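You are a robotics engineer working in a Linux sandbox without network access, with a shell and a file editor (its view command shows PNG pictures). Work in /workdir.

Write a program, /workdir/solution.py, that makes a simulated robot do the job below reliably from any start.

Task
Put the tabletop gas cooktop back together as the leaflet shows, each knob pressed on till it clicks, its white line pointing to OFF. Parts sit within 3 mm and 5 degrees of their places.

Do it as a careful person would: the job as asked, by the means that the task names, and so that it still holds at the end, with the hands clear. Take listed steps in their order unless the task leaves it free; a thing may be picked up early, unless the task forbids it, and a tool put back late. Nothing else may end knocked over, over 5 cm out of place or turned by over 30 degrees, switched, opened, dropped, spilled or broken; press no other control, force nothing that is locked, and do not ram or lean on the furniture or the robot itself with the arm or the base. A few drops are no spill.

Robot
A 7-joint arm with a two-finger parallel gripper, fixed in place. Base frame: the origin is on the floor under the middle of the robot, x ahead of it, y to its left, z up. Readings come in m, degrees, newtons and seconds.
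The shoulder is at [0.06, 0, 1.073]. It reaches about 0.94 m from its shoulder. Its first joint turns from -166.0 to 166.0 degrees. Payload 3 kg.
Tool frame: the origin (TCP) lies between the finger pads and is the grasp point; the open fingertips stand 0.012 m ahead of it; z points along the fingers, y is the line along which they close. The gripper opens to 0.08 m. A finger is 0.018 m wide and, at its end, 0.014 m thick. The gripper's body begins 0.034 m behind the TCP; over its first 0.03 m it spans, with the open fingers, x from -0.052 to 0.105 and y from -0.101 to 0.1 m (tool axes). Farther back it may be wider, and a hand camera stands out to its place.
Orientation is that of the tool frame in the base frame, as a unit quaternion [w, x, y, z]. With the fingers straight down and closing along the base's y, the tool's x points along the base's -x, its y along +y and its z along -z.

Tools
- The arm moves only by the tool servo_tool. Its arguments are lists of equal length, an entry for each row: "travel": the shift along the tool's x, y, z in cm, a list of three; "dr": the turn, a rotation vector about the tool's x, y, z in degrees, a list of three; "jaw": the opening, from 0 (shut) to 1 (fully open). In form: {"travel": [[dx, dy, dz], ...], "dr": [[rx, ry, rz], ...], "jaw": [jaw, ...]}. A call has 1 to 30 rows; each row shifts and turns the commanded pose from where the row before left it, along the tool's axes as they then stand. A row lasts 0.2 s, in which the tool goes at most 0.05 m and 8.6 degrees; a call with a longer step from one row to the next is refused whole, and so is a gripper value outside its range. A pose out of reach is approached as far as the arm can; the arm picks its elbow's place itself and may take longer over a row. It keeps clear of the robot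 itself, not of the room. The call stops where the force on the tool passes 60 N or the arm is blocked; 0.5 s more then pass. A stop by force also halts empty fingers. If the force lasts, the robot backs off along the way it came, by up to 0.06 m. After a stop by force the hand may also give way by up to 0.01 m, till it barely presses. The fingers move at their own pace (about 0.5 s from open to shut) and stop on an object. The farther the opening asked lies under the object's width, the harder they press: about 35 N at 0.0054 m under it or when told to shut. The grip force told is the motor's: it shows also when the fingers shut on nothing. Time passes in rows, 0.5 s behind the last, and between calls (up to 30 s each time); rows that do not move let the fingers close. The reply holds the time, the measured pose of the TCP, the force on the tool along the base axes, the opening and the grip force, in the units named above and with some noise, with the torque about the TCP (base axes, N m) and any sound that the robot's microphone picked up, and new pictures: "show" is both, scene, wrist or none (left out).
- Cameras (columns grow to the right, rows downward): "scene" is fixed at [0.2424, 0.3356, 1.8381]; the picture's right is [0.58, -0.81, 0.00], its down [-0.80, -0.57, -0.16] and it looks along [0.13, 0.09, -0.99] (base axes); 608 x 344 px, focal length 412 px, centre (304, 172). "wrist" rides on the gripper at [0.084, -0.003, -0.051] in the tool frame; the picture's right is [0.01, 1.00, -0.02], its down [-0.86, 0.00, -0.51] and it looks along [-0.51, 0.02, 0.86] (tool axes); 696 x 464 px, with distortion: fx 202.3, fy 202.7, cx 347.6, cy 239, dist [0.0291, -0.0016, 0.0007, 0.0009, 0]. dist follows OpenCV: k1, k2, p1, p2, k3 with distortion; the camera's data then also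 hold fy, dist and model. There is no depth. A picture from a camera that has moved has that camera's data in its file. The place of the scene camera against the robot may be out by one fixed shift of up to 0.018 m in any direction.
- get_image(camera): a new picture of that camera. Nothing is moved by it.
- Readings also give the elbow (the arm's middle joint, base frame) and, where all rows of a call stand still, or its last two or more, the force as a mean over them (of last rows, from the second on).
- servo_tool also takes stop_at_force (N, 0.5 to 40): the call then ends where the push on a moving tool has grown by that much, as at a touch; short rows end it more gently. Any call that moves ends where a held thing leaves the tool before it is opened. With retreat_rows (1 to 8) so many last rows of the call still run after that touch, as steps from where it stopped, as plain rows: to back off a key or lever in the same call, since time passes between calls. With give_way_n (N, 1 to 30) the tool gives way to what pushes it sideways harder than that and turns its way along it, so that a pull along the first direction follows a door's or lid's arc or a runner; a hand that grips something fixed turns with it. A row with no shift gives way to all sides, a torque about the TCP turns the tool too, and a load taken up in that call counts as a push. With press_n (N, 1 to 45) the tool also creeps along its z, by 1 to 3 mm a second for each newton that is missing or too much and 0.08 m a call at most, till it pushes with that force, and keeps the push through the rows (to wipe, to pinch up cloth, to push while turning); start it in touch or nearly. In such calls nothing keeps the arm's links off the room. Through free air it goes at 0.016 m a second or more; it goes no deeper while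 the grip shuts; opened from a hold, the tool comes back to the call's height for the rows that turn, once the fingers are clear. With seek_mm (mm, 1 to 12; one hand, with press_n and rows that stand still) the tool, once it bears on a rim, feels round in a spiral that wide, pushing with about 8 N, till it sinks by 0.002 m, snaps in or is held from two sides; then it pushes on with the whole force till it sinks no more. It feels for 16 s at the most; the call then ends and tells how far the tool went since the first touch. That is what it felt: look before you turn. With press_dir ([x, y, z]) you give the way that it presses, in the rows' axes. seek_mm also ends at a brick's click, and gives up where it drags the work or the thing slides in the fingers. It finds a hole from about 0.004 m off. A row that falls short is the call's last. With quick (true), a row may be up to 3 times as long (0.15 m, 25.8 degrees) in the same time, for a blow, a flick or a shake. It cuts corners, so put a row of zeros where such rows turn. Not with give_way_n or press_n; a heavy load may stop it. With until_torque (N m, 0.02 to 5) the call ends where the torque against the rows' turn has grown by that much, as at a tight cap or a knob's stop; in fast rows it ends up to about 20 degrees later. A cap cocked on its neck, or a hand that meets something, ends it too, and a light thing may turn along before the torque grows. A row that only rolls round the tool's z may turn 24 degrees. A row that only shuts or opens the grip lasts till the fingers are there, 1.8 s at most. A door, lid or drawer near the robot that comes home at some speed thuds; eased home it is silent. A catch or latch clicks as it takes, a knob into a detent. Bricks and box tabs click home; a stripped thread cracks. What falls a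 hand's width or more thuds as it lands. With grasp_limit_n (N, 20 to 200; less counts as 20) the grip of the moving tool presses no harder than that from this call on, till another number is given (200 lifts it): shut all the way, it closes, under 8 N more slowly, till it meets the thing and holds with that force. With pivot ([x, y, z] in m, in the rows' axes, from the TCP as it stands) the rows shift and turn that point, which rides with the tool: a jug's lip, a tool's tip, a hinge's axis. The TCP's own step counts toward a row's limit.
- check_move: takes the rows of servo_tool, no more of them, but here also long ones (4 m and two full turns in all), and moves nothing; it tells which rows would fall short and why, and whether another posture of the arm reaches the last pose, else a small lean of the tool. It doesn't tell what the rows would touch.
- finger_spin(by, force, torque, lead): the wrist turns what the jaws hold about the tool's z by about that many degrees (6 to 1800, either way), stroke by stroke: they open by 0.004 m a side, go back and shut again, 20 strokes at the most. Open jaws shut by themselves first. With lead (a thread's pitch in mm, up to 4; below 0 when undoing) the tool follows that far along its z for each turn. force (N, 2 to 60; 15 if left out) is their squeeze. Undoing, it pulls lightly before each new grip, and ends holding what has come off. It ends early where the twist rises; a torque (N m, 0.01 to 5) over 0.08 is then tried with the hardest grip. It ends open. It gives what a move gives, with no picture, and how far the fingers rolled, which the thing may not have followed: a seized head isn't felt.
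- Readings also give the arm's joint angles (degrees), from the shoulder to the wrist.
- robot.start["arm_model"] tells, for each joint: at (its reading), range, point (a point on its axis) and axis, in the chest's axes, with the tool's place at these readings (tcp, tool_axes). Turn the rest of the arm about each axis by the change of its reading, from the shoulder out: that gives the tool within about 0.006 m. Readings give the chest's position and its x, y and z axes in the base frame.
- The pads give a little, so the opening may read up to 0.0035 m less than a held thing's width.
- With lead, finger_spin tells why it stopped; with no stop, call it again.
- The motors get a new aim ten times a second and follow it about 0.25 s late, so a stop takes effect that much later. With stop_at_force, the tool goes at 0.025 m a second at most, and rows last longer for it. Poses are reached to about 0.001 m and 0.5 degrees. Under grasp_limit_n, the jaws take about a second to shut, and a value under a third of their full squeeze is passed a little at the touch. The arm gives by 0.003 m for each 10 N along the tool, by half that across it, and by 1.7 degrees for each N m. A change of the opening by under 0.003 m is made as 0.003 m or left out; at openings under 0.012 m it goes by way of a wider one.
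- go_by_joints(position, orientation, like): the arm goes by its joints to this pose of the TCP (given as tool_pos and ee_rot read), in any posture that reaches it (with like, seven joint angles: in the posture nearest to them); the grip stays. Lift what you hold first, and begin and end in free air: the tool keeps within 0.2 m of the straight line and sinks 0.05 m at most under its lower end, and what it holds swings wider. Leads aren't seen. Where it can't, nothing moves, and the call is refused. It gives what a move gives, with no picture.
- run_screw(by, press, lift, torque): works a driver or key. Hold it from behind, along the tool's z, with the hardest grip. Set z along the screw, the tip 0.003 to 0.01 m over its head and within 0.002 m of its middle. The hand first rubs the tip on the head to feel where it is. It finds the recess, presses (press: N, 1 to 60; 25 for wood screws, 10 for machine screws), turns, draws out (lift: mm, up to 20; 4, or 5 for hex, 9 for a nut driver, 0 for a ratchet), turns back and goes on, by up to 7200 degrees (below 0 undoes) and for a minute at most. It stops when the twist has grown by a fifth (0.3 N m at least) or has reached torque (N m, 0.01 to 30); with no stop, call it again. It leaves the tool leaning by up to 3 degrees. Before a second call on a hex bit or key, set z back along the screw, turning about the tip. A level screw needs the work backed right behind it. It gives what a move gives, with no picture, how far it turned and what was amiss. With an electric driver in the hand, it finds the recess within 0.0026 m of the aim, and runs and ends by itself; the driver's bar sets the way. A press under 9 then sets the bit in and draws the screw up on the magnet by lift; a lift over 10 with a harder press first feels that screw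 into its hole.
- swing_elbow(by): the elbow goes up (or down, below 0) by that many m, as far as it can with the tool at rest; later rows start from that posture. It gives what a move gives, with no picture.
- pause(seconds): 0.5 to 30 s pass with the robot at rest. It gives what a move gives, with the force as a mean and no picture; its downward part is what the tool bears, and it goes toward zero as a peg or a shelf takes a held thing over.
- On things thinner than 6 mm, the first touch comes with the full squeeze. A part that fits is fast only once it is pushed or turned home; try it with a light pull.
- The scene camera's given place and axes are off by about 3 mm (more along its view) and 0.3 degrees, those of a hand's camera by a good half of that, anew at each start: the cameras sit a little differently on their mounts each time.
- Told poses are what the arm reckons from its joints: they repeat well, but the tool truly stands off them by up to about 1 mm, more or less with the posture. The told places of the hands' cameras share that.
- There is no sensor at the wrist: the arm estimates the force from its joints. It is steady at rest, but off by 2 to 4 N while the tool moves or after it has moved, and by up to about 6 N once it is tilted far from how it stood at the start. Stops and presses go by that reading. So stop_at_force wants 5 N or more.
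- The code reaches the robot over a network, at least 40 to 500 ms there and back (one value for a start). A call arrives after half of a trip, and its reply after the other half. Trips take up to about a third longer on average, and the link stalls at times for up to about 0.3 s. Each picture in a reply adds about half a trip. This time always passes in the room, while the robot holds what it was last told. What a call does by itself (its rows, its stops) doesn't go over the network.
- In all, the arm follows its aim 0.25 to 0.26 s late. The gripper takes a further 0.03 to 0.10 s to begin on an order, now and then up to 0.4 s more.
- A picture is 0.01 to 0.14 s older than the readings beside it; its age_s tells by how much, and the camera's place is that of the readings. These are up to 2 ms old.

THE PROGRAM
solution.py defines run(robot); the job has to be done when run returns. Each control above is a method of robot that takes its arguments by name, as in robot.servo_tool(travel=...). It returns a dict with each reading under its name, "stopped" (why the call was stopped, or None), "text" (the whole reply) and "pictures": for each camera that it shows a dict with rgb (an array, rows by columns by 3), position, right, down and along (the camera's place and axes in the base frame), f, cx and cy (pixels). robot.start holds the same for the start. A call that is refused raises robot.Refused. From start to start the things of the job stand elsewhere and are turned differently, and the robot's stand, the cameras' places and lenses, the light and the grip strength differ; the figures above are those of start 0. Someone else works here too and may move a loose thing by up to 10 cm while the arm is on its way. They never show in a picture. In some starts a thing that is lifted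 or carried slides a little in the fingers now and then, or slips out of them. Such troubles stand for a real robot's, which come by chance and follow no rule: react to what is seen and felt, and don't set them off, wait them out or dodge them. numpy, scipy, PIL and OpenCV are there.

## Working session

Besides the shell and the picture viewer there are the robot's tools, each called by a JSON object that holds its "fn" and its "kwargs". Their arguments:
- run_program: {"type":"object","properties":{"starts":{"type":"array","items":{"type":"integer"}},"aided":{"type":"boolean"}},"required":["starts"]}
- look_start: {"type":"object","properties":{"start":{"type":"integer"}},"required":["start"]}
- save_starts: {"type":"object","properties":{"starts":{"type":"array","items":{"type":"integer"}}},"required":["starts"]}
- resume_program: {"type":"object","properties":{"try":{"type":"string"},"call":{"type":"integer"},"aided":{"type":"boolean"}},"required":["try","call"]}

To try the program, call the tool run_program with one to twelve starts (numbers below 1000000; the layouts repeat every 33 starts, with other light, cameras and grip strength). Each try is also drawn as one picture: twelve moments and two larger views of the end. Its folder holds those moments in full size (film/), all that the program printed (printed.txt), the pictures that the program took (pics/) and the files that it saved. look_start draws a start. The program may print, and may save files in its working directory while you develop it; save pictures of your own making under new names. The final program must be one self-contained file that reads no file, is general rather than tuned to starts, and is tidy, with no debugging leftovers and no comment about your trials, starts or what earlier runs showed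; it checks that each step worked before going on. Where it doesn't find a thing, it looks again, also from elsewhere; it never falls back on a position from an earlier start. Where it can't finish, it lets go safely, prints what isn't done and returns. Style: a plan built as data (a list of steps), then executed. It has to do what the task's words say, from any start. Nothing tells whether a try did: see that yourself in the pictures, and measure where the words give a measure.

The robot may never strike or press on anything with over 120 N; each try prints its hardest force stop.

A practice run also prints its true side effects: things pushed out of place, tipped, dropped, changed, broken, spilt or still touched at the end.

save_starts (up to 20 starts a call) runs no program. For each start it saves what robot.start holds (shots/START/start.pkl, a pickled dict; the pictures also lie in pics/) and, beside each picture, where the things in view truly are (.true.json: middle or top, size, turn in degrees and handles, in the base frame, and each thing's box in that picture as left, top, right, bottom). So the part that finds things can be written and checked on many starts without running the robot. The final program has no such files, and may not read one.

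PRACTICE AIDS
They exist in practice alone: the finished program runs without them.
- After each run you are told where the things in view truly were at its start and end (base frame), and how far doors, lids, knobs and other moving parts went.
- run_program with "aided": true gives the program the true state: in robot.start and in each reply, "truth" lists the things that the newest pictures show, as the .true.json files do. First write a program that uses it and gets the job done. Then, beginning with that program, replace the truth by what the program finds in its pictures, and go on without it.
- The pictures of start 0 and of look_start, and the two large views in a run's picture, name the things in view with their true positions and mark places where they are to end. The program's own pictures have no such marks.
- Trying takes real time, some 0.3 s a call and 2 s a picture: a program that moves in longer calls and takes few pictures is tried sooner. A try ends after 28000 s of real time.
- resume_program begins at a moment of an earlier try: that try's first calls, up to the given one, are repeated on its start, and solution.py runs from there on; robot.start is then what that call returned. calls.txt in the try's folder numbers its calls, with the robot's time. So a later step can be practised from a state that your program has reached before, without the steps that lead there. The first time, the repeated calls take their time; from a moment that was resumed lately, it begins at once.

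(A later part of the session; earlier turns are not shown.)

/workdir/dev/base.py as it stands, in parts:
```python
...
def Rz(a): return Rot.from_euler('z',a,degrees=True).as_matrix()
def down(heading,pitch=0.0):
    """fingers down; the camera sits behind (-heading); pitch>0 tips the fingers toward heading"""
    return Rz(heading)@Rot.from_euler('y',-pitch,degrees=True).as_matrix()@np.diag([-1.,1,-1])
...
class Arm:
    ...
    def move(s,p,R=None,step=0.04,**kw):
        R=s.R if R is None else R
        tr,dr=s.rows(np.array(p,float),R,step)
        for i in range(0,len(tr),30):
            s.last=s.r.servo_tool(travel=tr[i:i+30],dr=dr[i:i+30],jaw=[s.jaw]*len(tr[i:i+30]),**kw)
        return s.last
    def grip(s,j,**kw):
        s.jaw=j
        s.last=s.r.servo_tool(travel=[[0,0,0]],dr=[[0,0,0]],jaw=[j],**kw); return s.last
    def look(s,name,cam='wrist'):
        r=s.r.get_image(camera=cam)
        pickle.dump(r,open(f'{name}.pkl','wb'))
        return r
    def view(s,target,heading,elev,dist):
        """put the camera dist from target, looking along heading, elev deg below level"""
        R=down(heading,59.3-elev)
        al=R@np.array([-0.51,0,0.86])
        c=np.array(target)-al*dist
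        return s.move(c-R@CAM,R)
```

```bash
cd /workdir; ls runs/003_start3 runs/003_start3/*; head -c 1500 runs/003_start3/printed.txt; cat runs/003_start3/calls.txt | head -20
```

```text
runs/003_start3/calls.txt
runs/003_start3/film.png
runs/003_start3/printed.txt
runs/003_start3/solution.py
runs/003_start3/v0.pkl
runs/003_start3/v1.pkl
runs/003_start3/v10.pkl
runs/003_start3/v11.pkl
runs/003_start3/v12.pkl
runs/003_start3/v13.pkl
runs/003_start3/v14.pkl
runs/003_start3/v15.pkl
runs/003_start3/v16.pkl
runs/003_start3/v17.pkl
runs/003_start3/v18.pkl
runs/003_start3/v2.pkl
runs/003_start3/v3.pkl
runs/003_start3/v4.pkl
runs/003_start3/v5.pkl
runs/003_start3/v6.pkl
runs/003_start3/v7.pkl
runs/003_start3/v8.pkl
runs/003_start3/v9.pkl

runs/003_start3:
calls.txt
film
film.png
pics
printed.txt
solution.py
v0.pkl
v1.pkl
v10.pkl
v11.pkl
v12.pkl
v13.pkl
v14.pkl
v15.pkl
v16.pkl
v17.pkl
v18.pkl
v2.pkl
v3.pkl
v4.pkl
v5.pkl
v6.pkl
v7.pkl
v8.pkl
v9.pkl

runs/003_start3/film:
00_0s.png
01_7s.png
02_18s.png
03_24s.png
04_29s.png
05_35s.png
06_50s.png
07_57s.png
08_63s.png
09_68s.png
10_83s.png
11_87s.png

runs/003_start3/pics:
000_scene.json
000_scene.png
000_wrist.json
000_wrist.png
002_wrist.json
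002_wrist.png
004_wrist.json
004_wrist.png
007_wrist.json
007_wrist.png
009_wrist.json
009_wrist.png
012_wrist.json
012_wrist.png
014_wrist.json
014_wrist.png
017_wrist.json
017_wrist.png
019_wrist.json
019_wrist.png
021_wrist.json
021_wrist.png
026_wrist.json
026_wrist.png
031_wrist.json
031_wrist.png
036_wrist.json
036_wrist.png
041_wrist.json
041_wrist.png
046_wrist.json
046_wrist.png
051_wrist.json
051_wrist.png
056_wrist.json
056_wrist.png
061_wrist.json
061_wrist.png
066_wrist.json
066_wrist.png
071_wrist.json
071_wrist.png
/workdir/runs/003_start3
[{'name': 'large drip bowl', 'centre': [0.089, 0.601, 0.751], 'size': [0.128, 0.128, 0.018], 'yaw': -40.0, 'tilt': 0, 'foot_top_z': [0.742, 0.76]}, {'name': 'large burner head', 'centre': [0.348, 0.341, 0.752], 'size': [0.058, 0.058, 0.02], 'yaw': -52.0, 'tilt': 0, 'foot_top_z': [0.742, 0.762]}, {'name': 'large burner cap', 'centre': [0.168, 0.465, 0.75], 'size': [0.058, 0.058, 0.016], 'yaw': -36.0, 'tilt': 0, 'foot_top_z': [0.742, 0.758]}, {'name': 'large pan support', 'centre': [0.195, 0.743, 0.768], 'size': [0.145, 0.145, 0.052], 'yaw': -40.0, 'tilt': 0, 'foot_top_z': [0.742, 0.794]}, {'name': 'small drip bowl', 'centre': [0.616, 0.217, 0.751], 'size': [0.108, 0.108, 0.018], 'yaw': -142.0, 'tilt': 0, 'foot_top_z': [0.742, 0.76]}, {'name': 'small burner head', 'centre': [0.264, 0.403, 0.752], 'size': [0.044, 0.044, 0.02], 'yaw': 36.0, 'tilt': 0, 'foot_top_z': [0.742, 0.762]}, {'name': 'small burner cap', 'centre': [0.406, 0.267, 0.75], 'size': [0.044, 0.044, 0.016], 'yaw': 58.0, 'tilt': 0, 'foot_top_z': [0.742, 0.758]}, {'name': 'small pan support', 'centre': [0.71, 0.311, 0.768], 'size': [0.125, 0.125, 0.052], 'yaw': 166.0, 'tilt': 0, 'foot_top_z': [0.742, 0.794]}, {'name': 'cooktop knob', 'centre': [-0.014, 0.697, 0.754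], 'size': [0.035, 0.035, 0.026], 'yaw': -130.0, 'tilt': 26, 'foot_top_z': [0.734, 0.773]}, {'name': 'cooktop knob', 'centre': [0.705, 0.157, 0.755], 'size': [0.035, 0.035, 0.026], 'yaw': -132.0, 'tilt': 0, 'foot_top_z': [0.742, 0.71 2.2 s servo_tool
2 2.4 s get_image
3 4.8 s servo_tool
4 5.0 s get_image
5 7.3 s servo_tool
6 7.5 s get_image
7 9.3 s servo_tool
8 9.4 s get_image
9 12.6 s servo_tool
10 12.7 s get_image
11 15.1 s servo_tool
12 15.2 s get_image
13 18.0 s servo_tool
14 18.1 s get_image
15 20.4 s servo_tool
16 20.6 s get_image
17 22.4 s servo_tool
18 22.6 s get_image
19 23.8 s servo_tool
20 26.2 s servo_tool
```

```bash
cd /workdir; cat > dev/mont.py <<'EOF'
import sys,pickle,numpy as np,cv2
def load(f):
    if f.endswith('.pkl'):
        return pickle.load(open(f,'rb'))['pictures']['wrist']['rgb']
    return cv2.imread(f)[:,:,::-1]
def mont(ims,cols,out,s=1.0,interp=cv2.INTER_CUBIC):
    ims=[cv2.resize(np.ascontiguousarray(i),None,fx=s,fy=s,interpolation=interp) for i in ims]
    h=max(i.shape[0] for i in ims);w=max(i.shape[1] for i in ims)
    rows=(len(ims)+cols-1)//cols
    W=np.zeros((h*rows,w*cols,3),np.uint8)
    for k,i in enumerate(ims):
        if i.ndim==2: i=np.dstack([i]*3)
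        W[h*(k//cols):h*(k//cols)+i.shape[0],w*(k%cols):w*(k%cols)+i.shape[1]]=i
    cv2.imwrite(out,W[:,:,::-1])
EOF
cd dev; python3 -c "
from mont import *
R='../runs/003_start3/'
mont([load(R+f'v{i}.pkl')[::-1,::-1] for i in (1,)],1,'../pics/a.png',2.5)
mont([load(R+f'v{i}.pkl')[::-1,::-1][40:400,100:600] for i in (2,3)],2,'../pics/b.png',2)
"
```

```text
(no output)
```

View /workdir/pics/a.png

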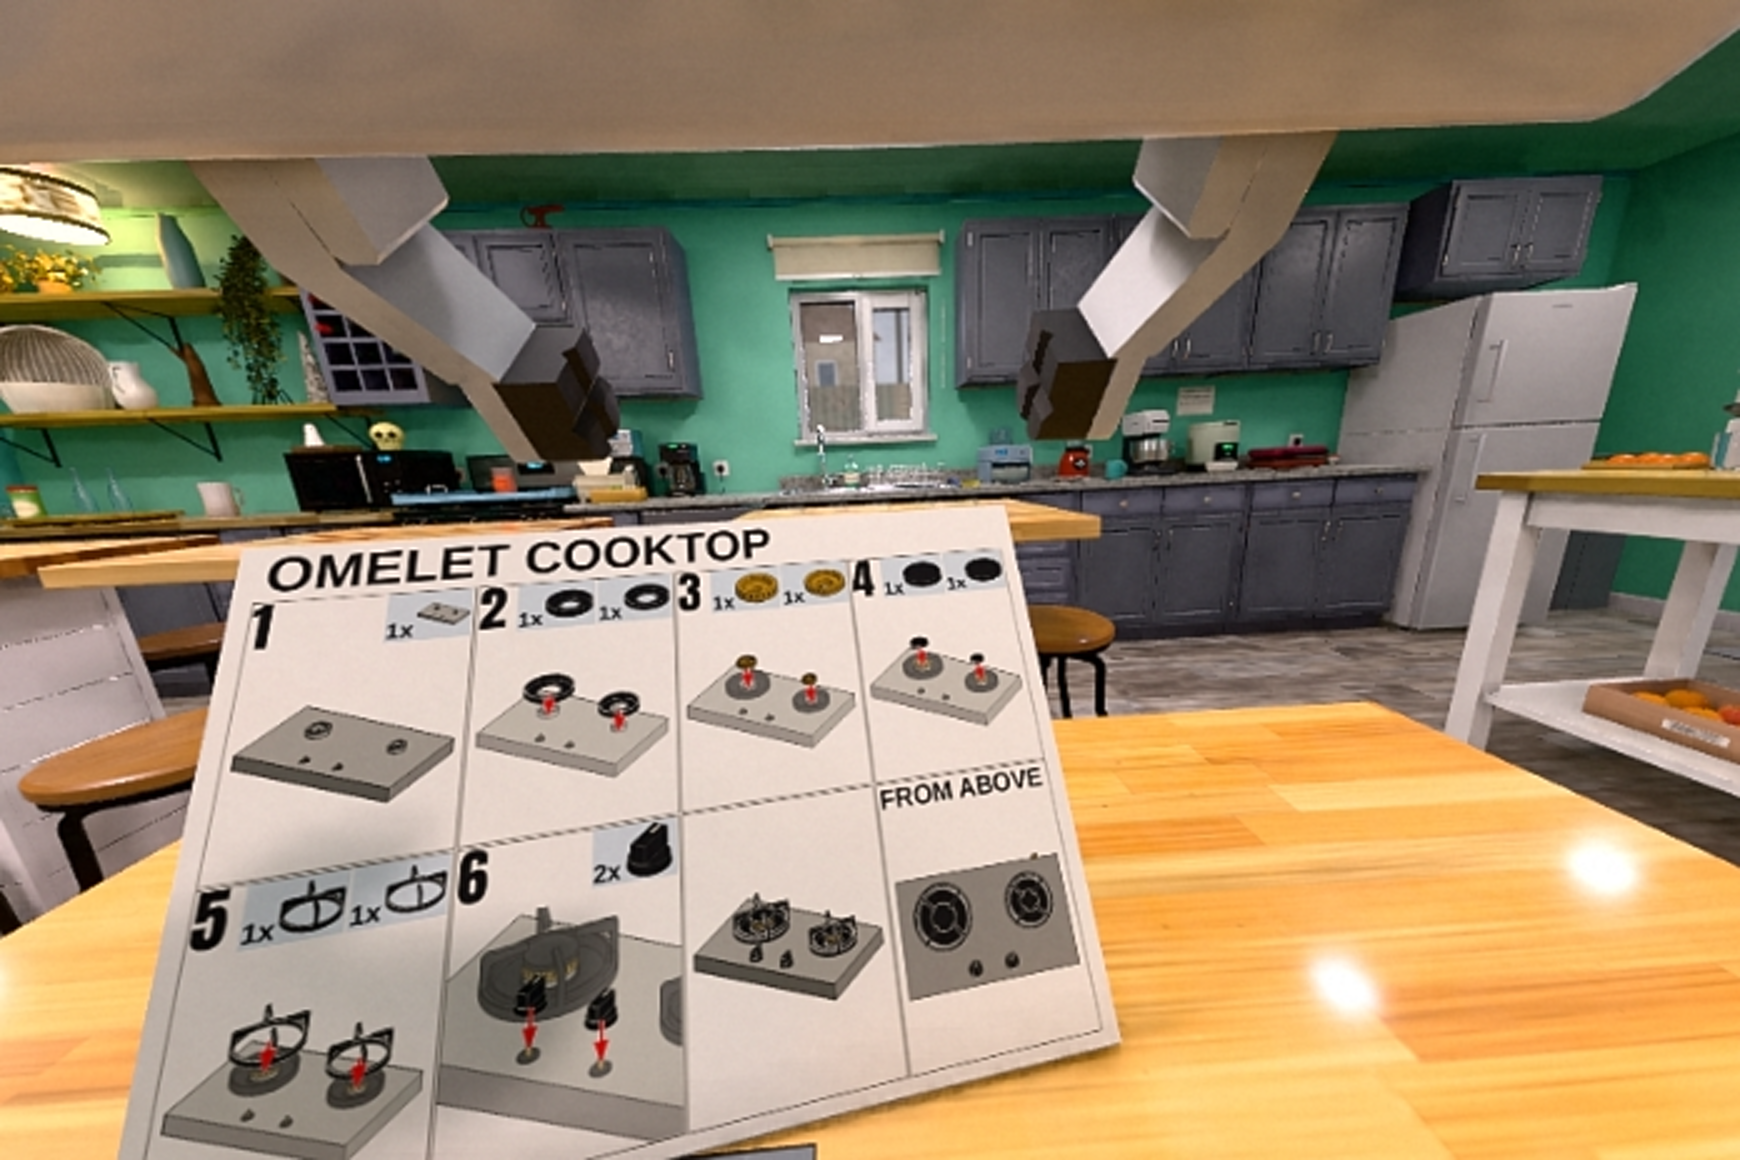

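View /workdir/pics/b.png

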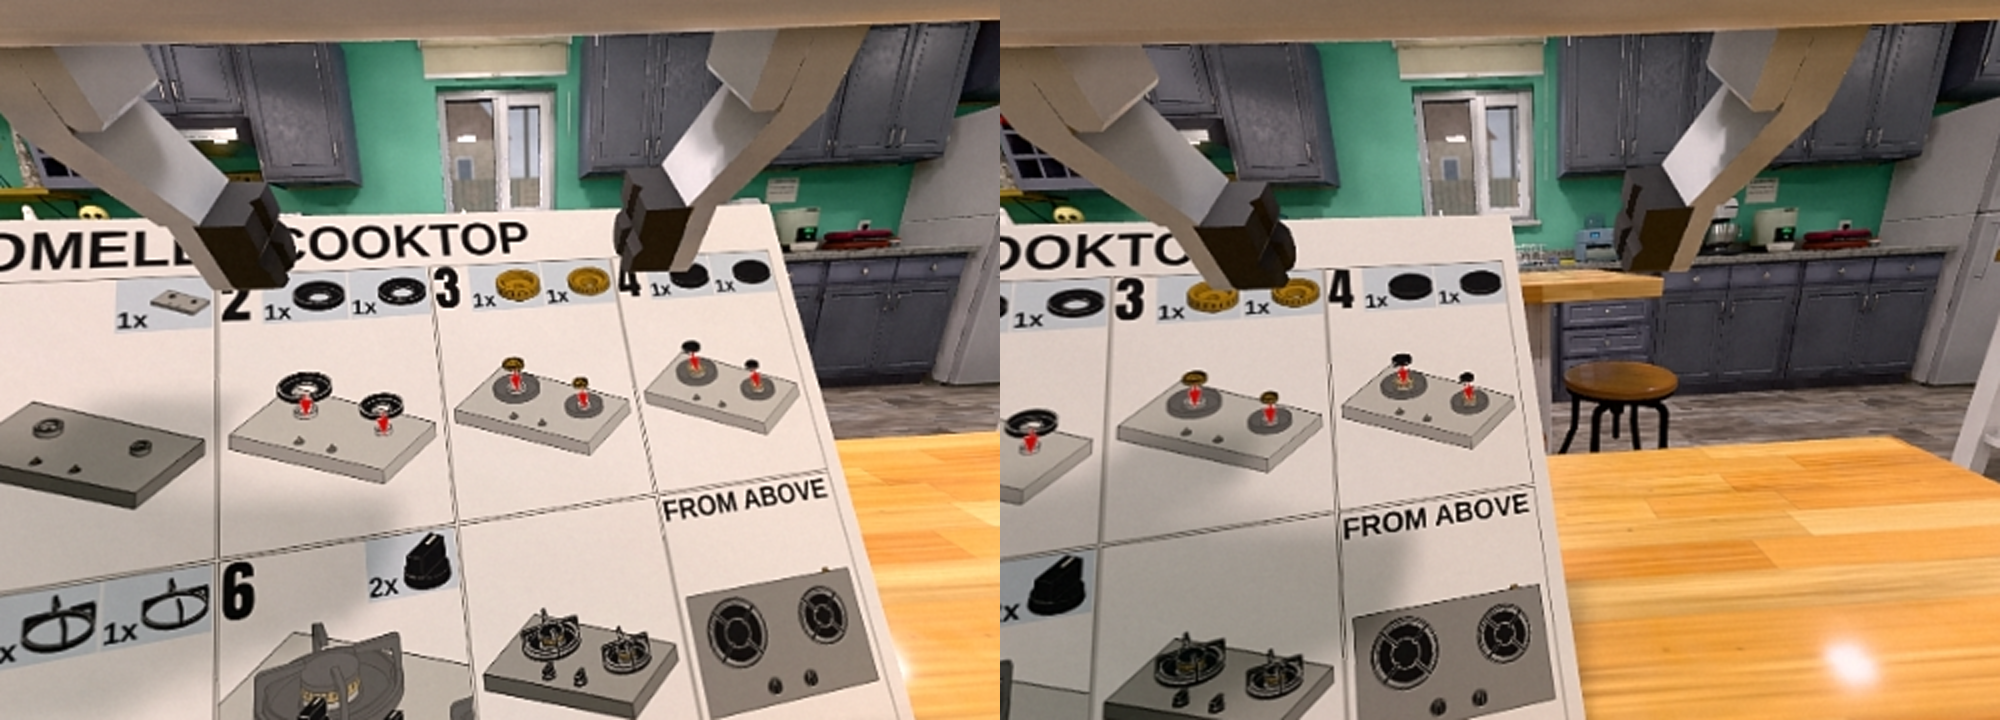

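```bash
cd /workdir/dev; python3 -c "
from mont import *
R='../runs/003_start3/'
mont([load(R+f'v{i}.pkl')[::-1,::-1] for i in (0,4)]+[load(R+f'v{i}.pkl')[::-1,::-1] for i in (5,8)],2,'../pics/a.png',1.3)
mont([load(R+f'v{i}.pkl')[::-1,::-1][150:300,240:460] for i in (5,6,7,8)],2,'../pics/b.png',4)
mont([load(R+f'v{i}.pkl')[::-1,::-1][110:350,220:480] for i in (9,13,12,16)],2,'../pics/c.png',3)
mont([load(R+f'v{i}.pkl')[::-1,::-1][170:290,290:410] for i in (10,14,11,15,17,18)],3,'../pics/d.png',5)
"
```

```text
(no output)
```

View /workdir/pics/a.png

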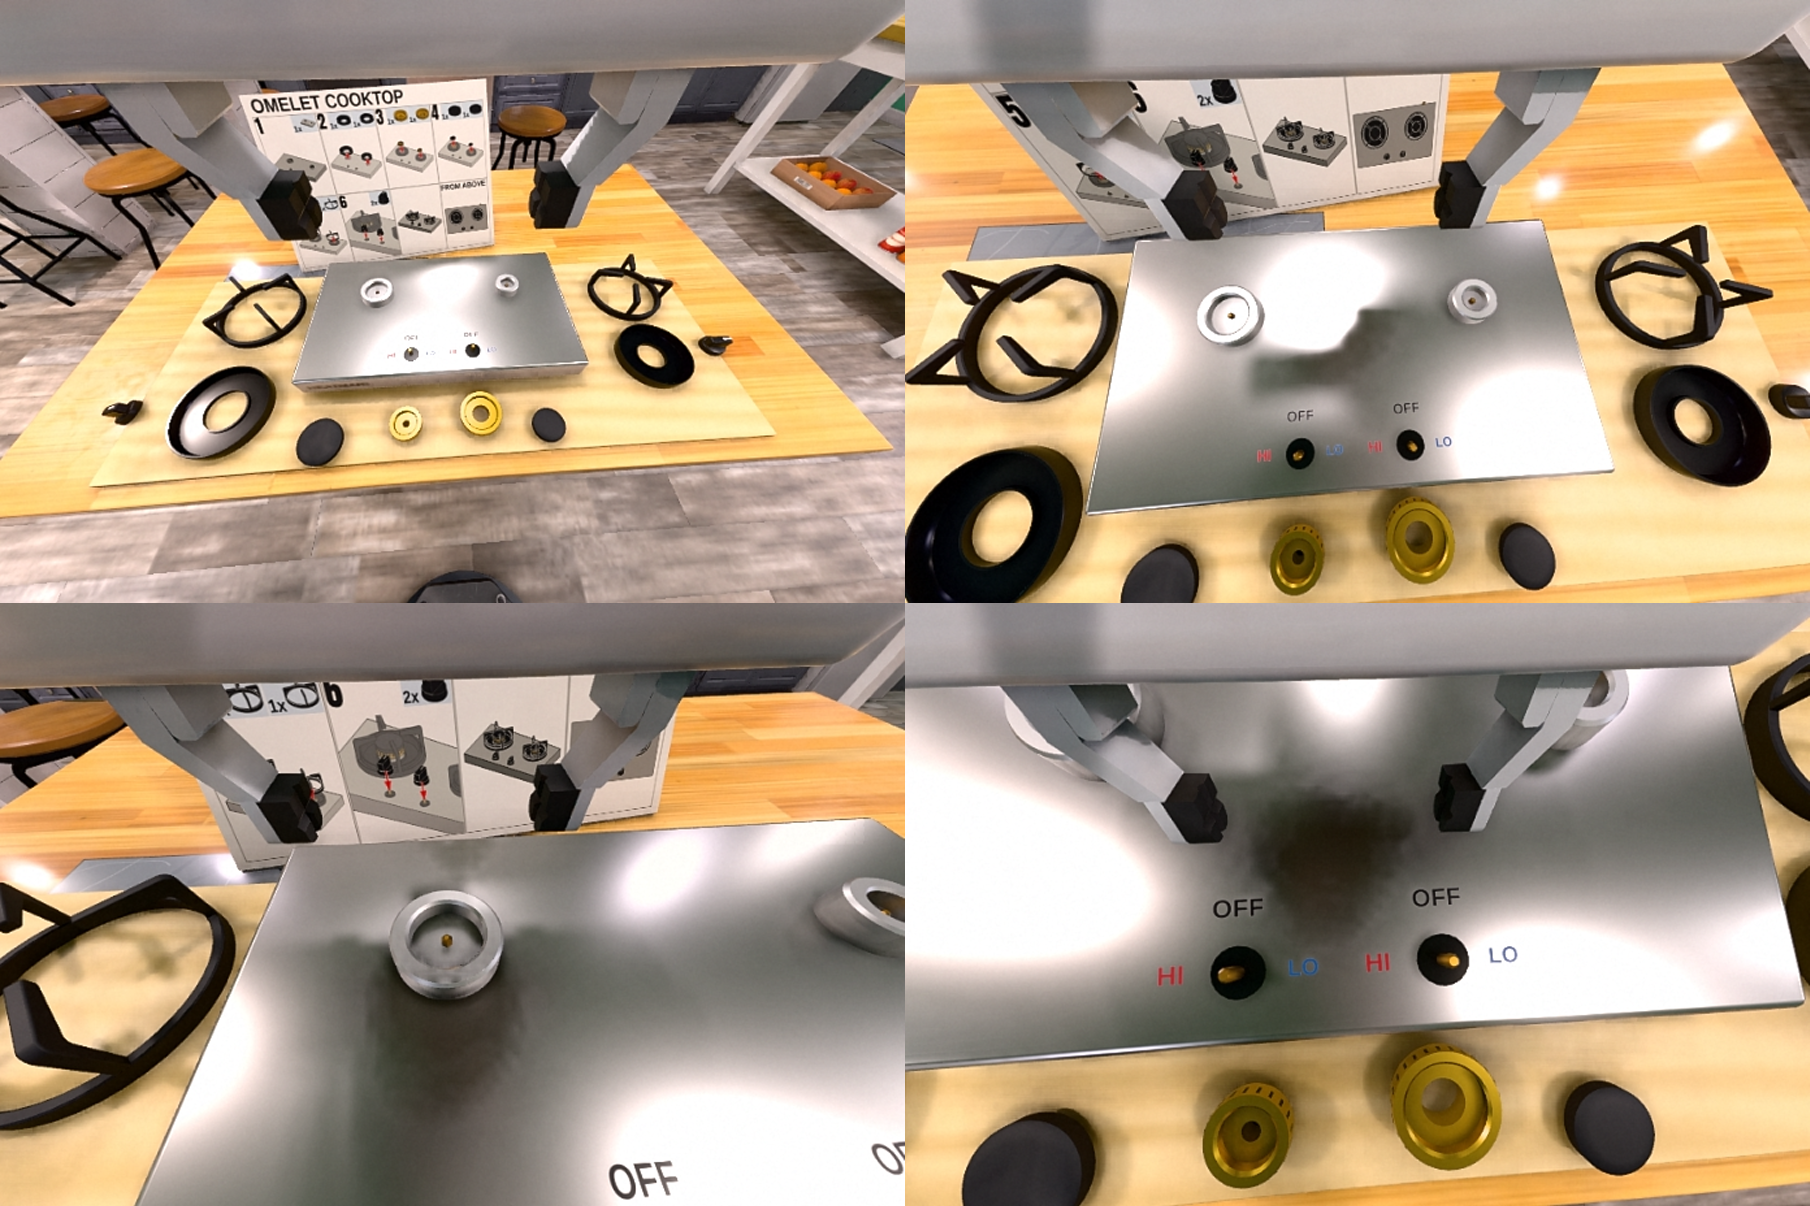

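View /workdir/pics/b.png

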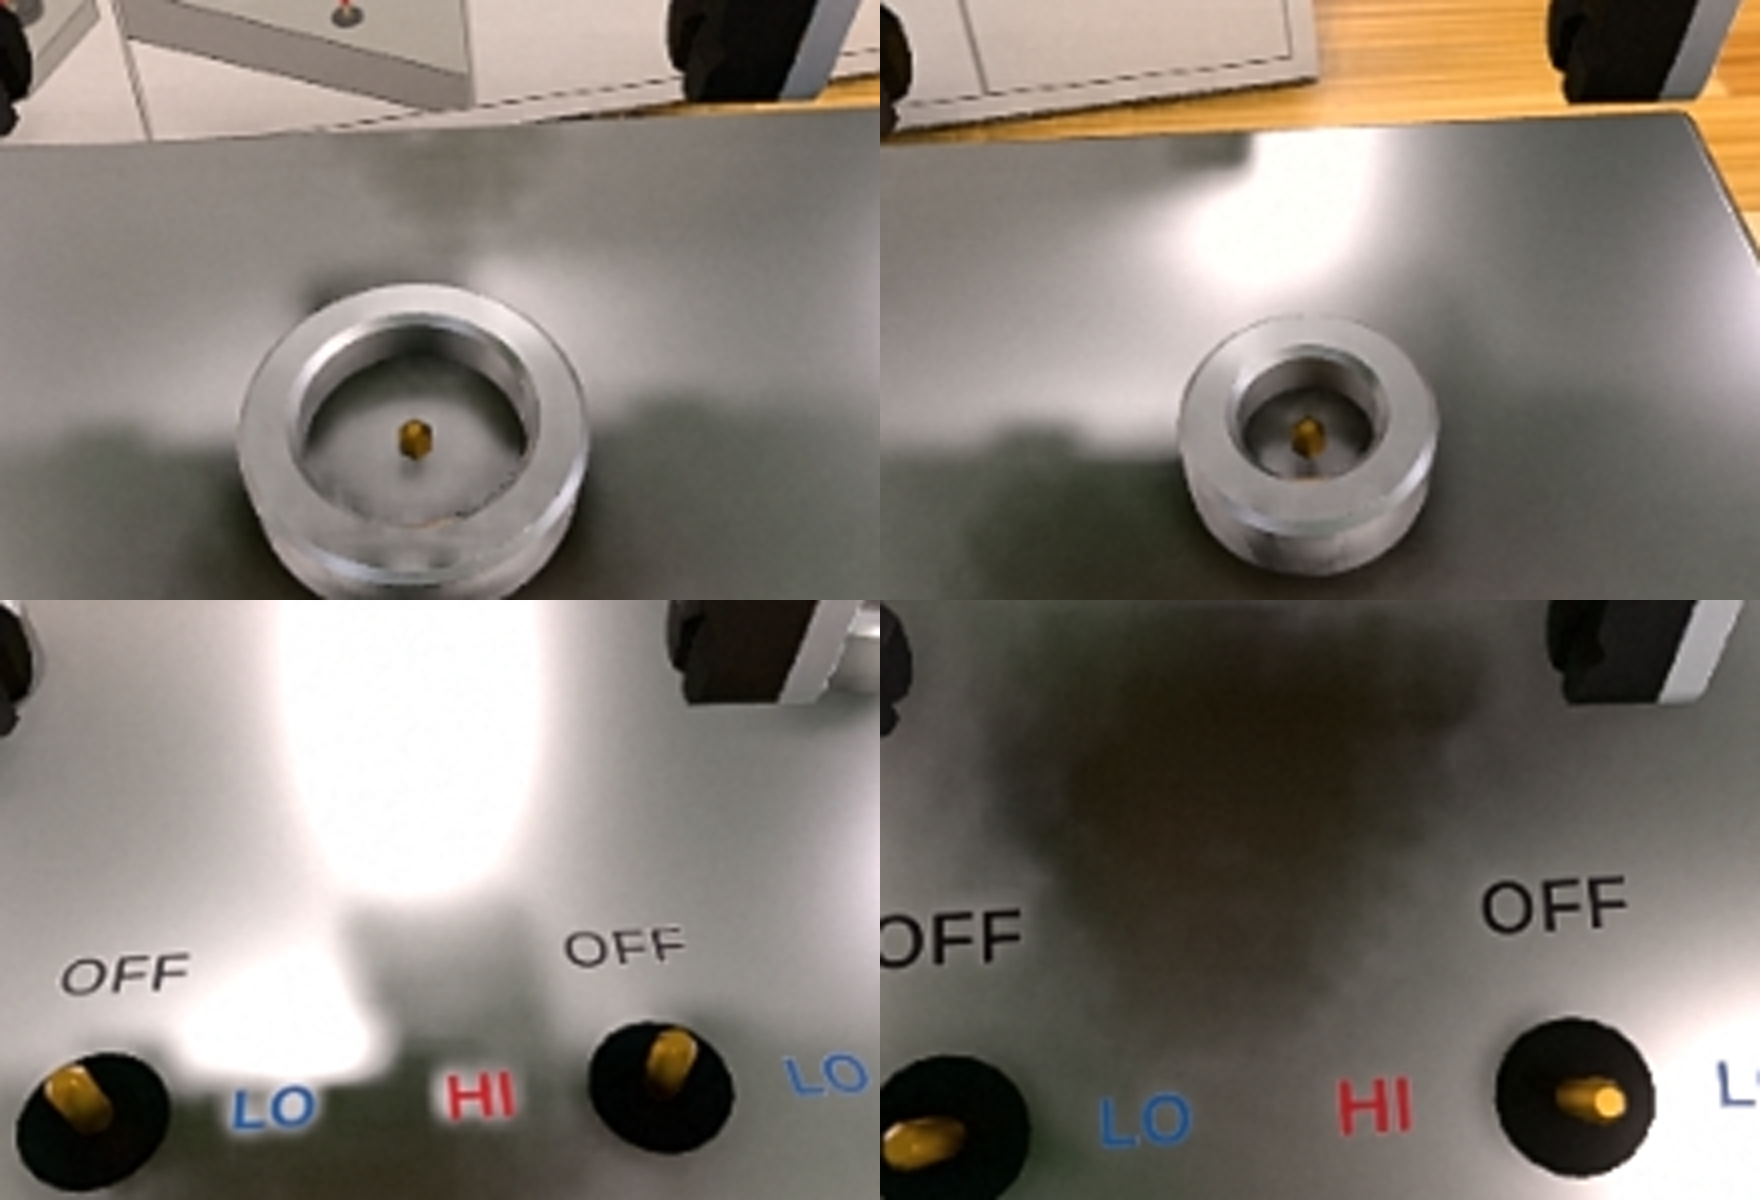

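View /workdir/pics/c.png

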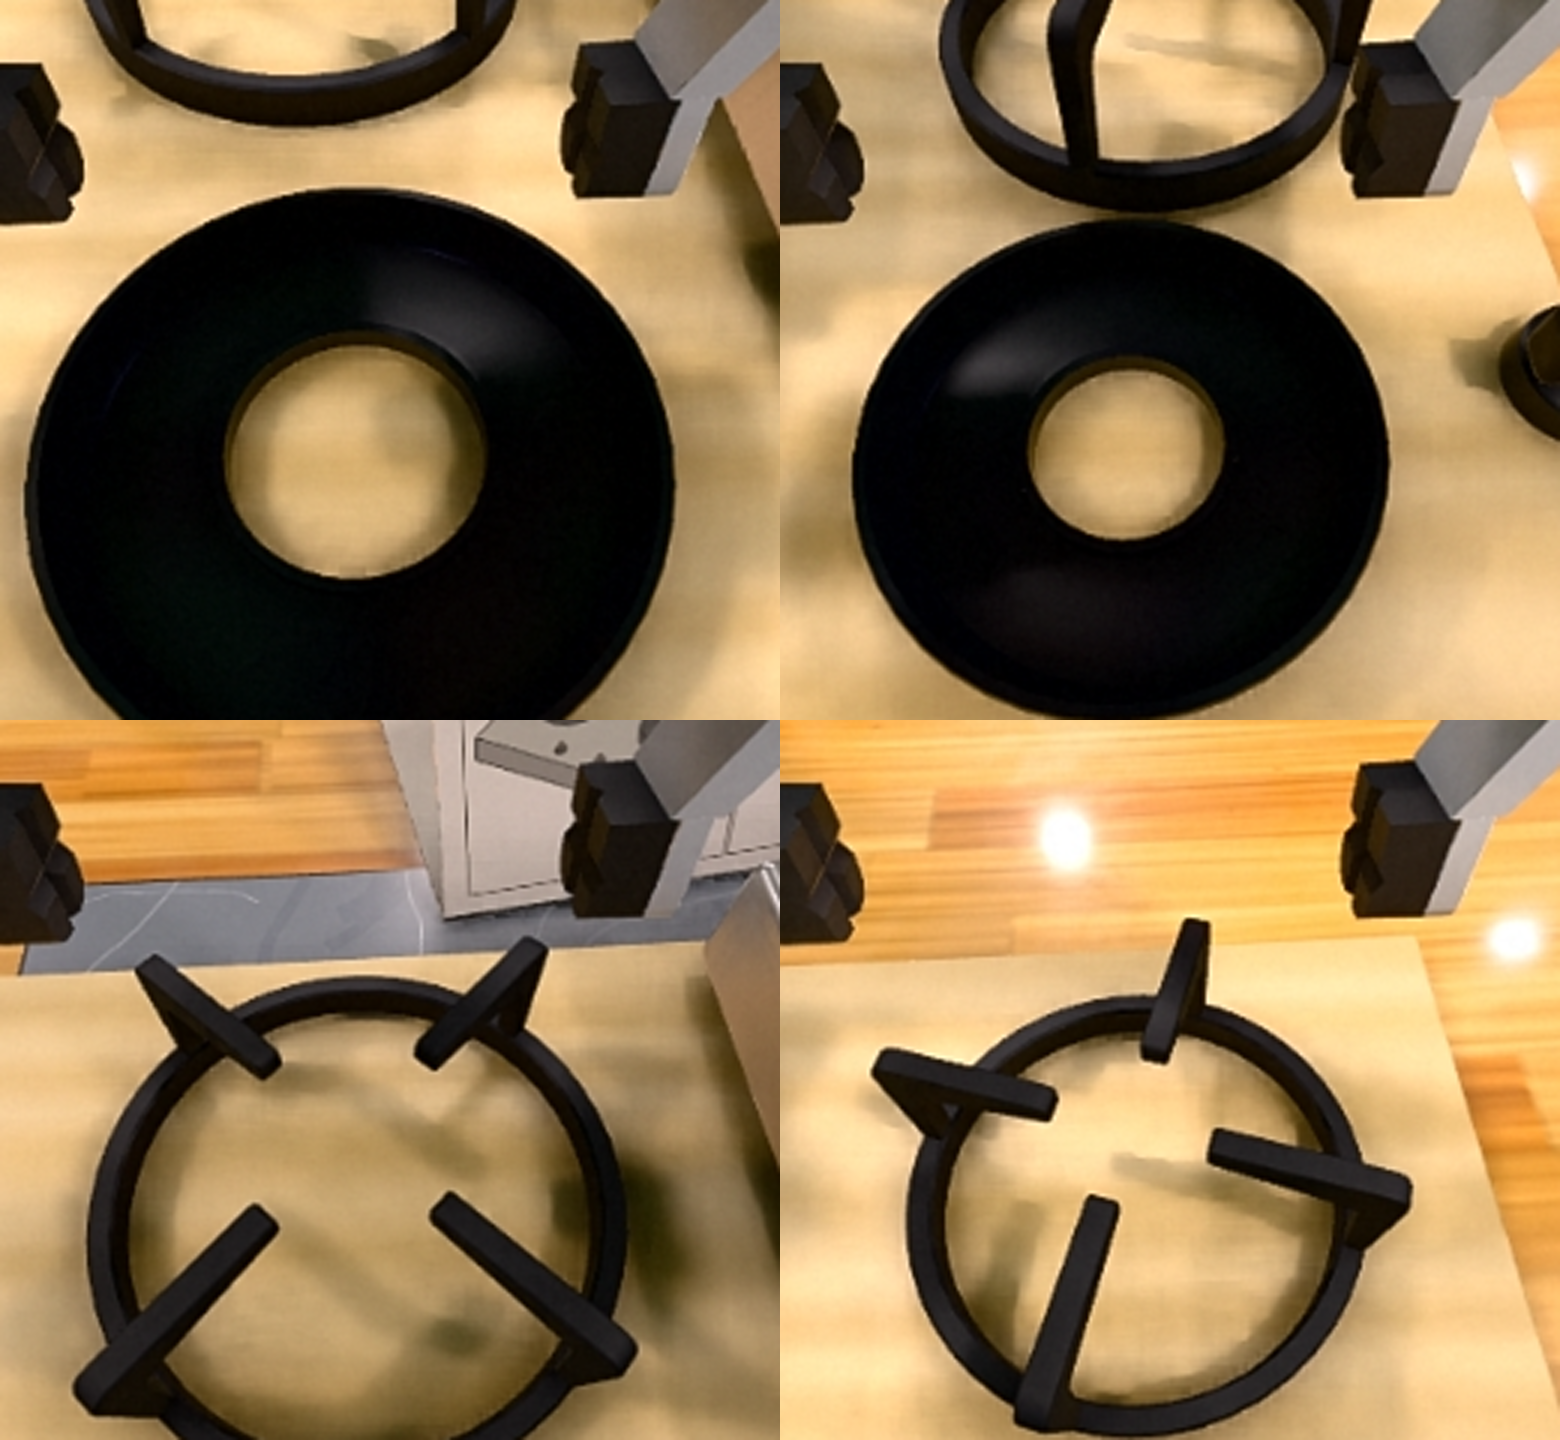

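View /workdir/pics/d.png

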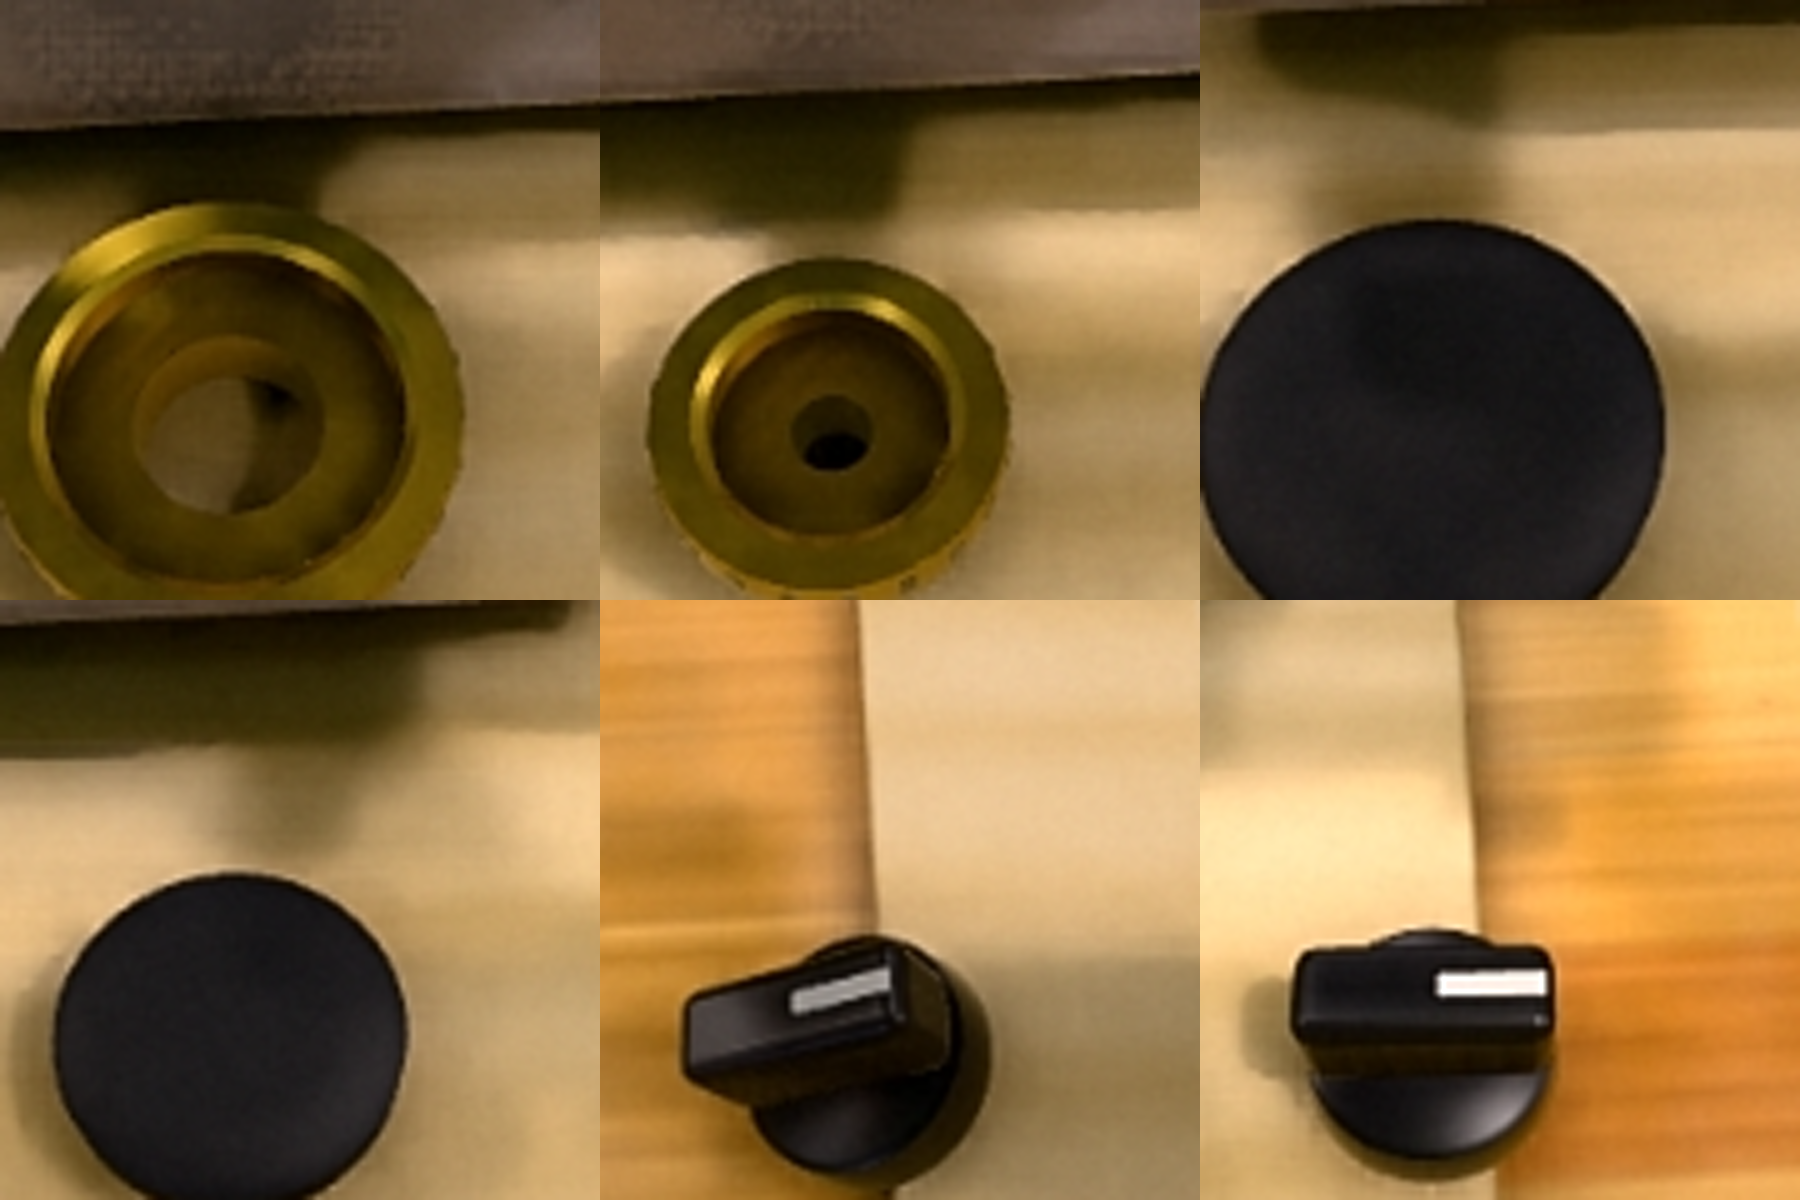

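```bash
cd /workdir; python3 -c "
import json
for i in range(12):
    for c in ('scene','wrist'):
        t=json.load(open(f'shots/{i}/pics/000_{c}.true.json'))
        for th in t['things']:
            if 'tabletop' in th['name'] or 'board' in th['name'] or th['tilt'] or th['name'].split()[0] not in ('large','small','cooktop'): print(i,c,th)
"
cat > dev/e2.py <<'EOF'
def run(robot):
    a=Arm(robot)
    T={}
    for t in robot.start['truth']: T.setdefault(t['name'],[]).append(t)
    c=np.array(T['tabletop gas cooktop'][0]['centre']); yaw=T['tabletop gas cooktop'][0]['yaw']
    Rc=Rz(yaw); H=yaw+90
    def W(x,y,z): return c+Rc@np.array([x,y,z])
    def v(name,p,h,e,d):
        a.view(p,h,e,d); a.grip(1.0); a.look(name); print(name,a.last['tool_pos'],a.last['stopped'],a.last['contact_force'])
    def up(): a.move([a.p[0],a.p[1],0.95]); 
    a.move([0.3,0.35,1.0],down(H))
    for i,(h,e,d) in enumerate([(0,80,.25),(-60,75,.2),(60,75,.2),(100,85,.2),(0,50,.25),(0,100,.2)]):
        v(f'c{i}',W(0,-0.03,0.02),H+h,e,d)
    up()
    v('cl0',W(-0.11,0.025,0.025),H,25,0.13)
    v('cl1',W(-0.11,0.025,0.025),H,45,0.13)
    up()
    v('cl2',W(-0.11,0.025,0.025),H,95,0.09)
    up()
    v('cs0',W(0.115,0.035,0.025),H,25,0.13)
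    v('cs1',W(0.115,0.035,0.025),H,45,0.13)
    up()
    v('cs2',W(0.115,0.035,0.025),H,95,0.09)
    up()
    v('st0',W(-0.035,-0.085,0.025),H,15,0.08)
    v('st1',W(0.035,-0.085,0.025),H,15,0.08)
    up()
    v('st2',W(0.035,-0.085,0.025),H,100,0.075)
    up()
    v('ft',W(0.09,0.27,0.09),H,35,0.17)
    a.move(W(0,-0.1,0.2),down(H))
    for n,k in (('large burner head','h'),('large burner cap','k'),('small burner head','hs'),('small burner cap','ks')):
        p=np.array(T[n][0]['centre'])
        a.view(p,H,20,0.2)
        v(k+'0',p,H,3,0.12)
        a.view(p,H,20,0.2)
    for n,k,j in (('large drip bowl','b',0),('small drip bowl','bs',0),('cooktop knob','n',0),('cooktop knob','n',1)):
        p=np.array(T[n][j]['centre'])
        up()
        a.view(p,H,35,0.25)
        v(f'{k}{j}0',p,H,20,0.16 if 'bowl' in n else 0.115)
        v(f'{k}{j}1',p,H,40,0.16 if 'bowl' in n else 0.125)
    for n,k in (('large pan support','s'),('small pan support','ss')):
        p=np.array(T[n][0]['centre'])
        up()
        a.view(p,H,35,0.25)
        v(k+'0',p,H+(20 if k=='s' else -20),18,0.17)
        v(k+'1',p,H,45,0.17)
        up()
        v(k+'2',p,H,80,0.17)
    up()
EOF
cat dev/base.py dev/e2.py > solution.py
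```

```text
3 scene {'name': 'cooktop knob', 'centre': [-0.014, 0.697, 0.754], 'size': [0.035, 0.035, 0.026], 'yaw': -130.0, 'tilt': 26, 'foot_top_z': [0.734, 0.773], 'box': [163, 265, 179, 279]}
3 scene {'name': 'tabletop gas cooktop', 'centre': [0.42, 0.505, 0.775], 'size': [0.42, 0.248, 0.066], 'yaw': -40.0, 'tilt': 0, 'foot_top_z': [0.742, 0.808], 'box': [197, 63, 368, 212]}
3 scene {'name': 'cooktop board', 'centre': [0.39, 0.47, 0.738], 'size': [0.9, 0.35, 0.008], 'yaw': -40.0, 'tilt': 0, 'foot_top_z': [0.734, 0.742], 'box': [125, 29, 434, 300]}
3 wrist {'name': 'cooktop knob', 'centre': [-0.014, 0.697, 0.754], 'size': [0.035, 0.035, 0.026], 'yaw': -130.0, 'tilt': 26, 'foot_top_z': [0.734, 0.773]}
3 wrist {'name': 'tabletop gas cooktop', 'centre': [0.42, 0.505, 0.775], 'size': [0.42, 0.248, 0.066], 'yaw': -40.0, 'tilt': 0, 'foot_top_z': [0.742, 0.808], 'box': [414, -18, 716, 230]}
3 wrist {'name': 'cooktop board', 'centre': [0.39, 0.47, 0.738], 'size': [0.9, 0.35, 0.008], 'yaw': -40.0, 'tilt': 0, 'foot_top_z': [0.734, 0.742], 'box': [286, -20, 563, 282]}
4 scene {'name': 'cooktop knob', 'centre': [0.65, -0.267, 0.766], 'size': [0.035, 0.035, 0.026], 'yaw': 101.0, 'tilt': 16, 'foot_top_z': [0.749, 0.783], 'box': [415, 231, 428, 244]}
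4 wrist {'name': 'cooktop knob', 'centre': [0.65, -0.267, 0.766], 'size': [0.035, 0.035, 0.026], 'yaw': 101.0, 'tilt': 16, 'foot_top_z': [0.749, 0.783], 'box': [34, 247, 62, 266]}
6 scene {'name': 'cooktop knob', 'centre': [-0.025, 0.779, 0.755], 'size': [0.035, 0.035, 0.026], 'yaw': -115.0, 'tilt': 22, 'foot_top_z': [0.735, 0.775], 'box': [125, 180, 141, 193]}
6 wrist {'name': 'cooktop knob', 'centre': [-0.025, 0.779, 0.755], 'size': [0.035, 0.035, 0.026], 'yaw': -115.0, 'tilt': 22, 'foot_top_z': [0.735, 0.775]}
7 scene {'name': 'tabletop gas cooktop', 'centre': [0.573, 0.313, 0.783], 'size': [0.42, 0.248, 0.066], 'yaw': -53.0, 'tilt': 0, 'foot_top_z': [0.75, 0.816], 'box': [266, 86, 399, 218]}
7 scene {'name': 'cooktop board', 'centre': [0.536, 0.285, 0.746], 'size': [0.9, 0.35, 0.008], 'yaw': -53.0, 'tilt': 0, 'foot_top_z': [0.742, 0.75], 'box': [205, 46, 448, 294]}
7 wrist {'name': 'tabletop gas cooktop', 'centre': [0.573, 0.313, 0.783], 'size': [0.42, 0.248, 0.066], 'yaw': -53.0, 'tilt': 0, 'foot_top_z': [0.75, 0.816], 'box': [317, 96, 567, 306]}
7 wrist {'name': 'cooktop board', 'centre': [0.536, 0.285, 0.746], 'size': [0.9, 0.35, 0.008], 'yaw': -53.0, 'tilt': 0, 'foot_top_z': [0.742, 0.75], 'box': [207, -44, 726, 335]}
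8 scene {'name': 'tabletop gas cooktop', 'centre': [0.54, 0.59, 0.791], 'size': [0.42, 0.248, 0.066], 'yaw': -43.0, 'tilt': 0, 'foot_top_z': [0.758, 0.824], 'box': [198, 92, 348, 190]}
8 scene {'name': 'cooktop board', 'centre': [0.509, 0.556, 0.754], 'size': [0.9, 0.35, 0.008], 'yaw': -43.0, 'tilt': 0, 'foot_top_z': [0.75, 0.758], 'box': [122, 86, 438, 236]}
8 wrist {'name': 'tabletop gas cooktop', 'centre': [0.54, 0.59, 0.791], 'size': [0.42, 0.248, 0.066], 'yaw': -43.0, 'tilt': 0, 'foot_top_z': [0.758, 0.824], 'box': [399, -59, 774, 303]}
8 wrist {'name': 'cooktop board', 'centre': [0.509, 0.556, 0.754], 'size': [0.9, 0.35, 0.008], 'yaw': -43.0, 'tilt': 0, 'foot_top_z': [0.75, 0.758], 'box': [265, -79, 781, 342]}
11 scene {'name': 'tabletop gas cooktop', 'centre': [0.67, 0.192, 0.786], 'size': [0.42, 0.248, 0.066], 'yaw': -79.0, 'tilt': 0, 'foot_top_z': [0.753, 0.819], 'box': [267, 70, 407, 209]}
11 scene {'name': 'cooktop board', 'centre': [0.625, 0.183, 0.749], 'size': [0.9, 0.35, 0.008], 'yaw': -79.0, 'tilt': 0, 'foot_top_z': [0.745, 0.753], 'box': [232, 28, 457, 287]}
11 wrist {'name': 'tabletop gas cooktop', 'centre': [0.67, 0.192, 0.786], 'size': [0.42, 0.248, 0.066], 'yaw': -79.0, 'tilt': 0, 'foot_top_z': [0.753, 0.819], 'box': [159, 201, 444, 369]}
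11 wrist {'name': 'cooktop board', 'centre': [0.625, 0.183, 0.749], 'size': [0.9, 0.35, 0.008], 'yaw': -79.0, 'tilt': 0, 'foot_top_z': [0.745, 0.753], 'box': [25, 70, 596, 371]}
```

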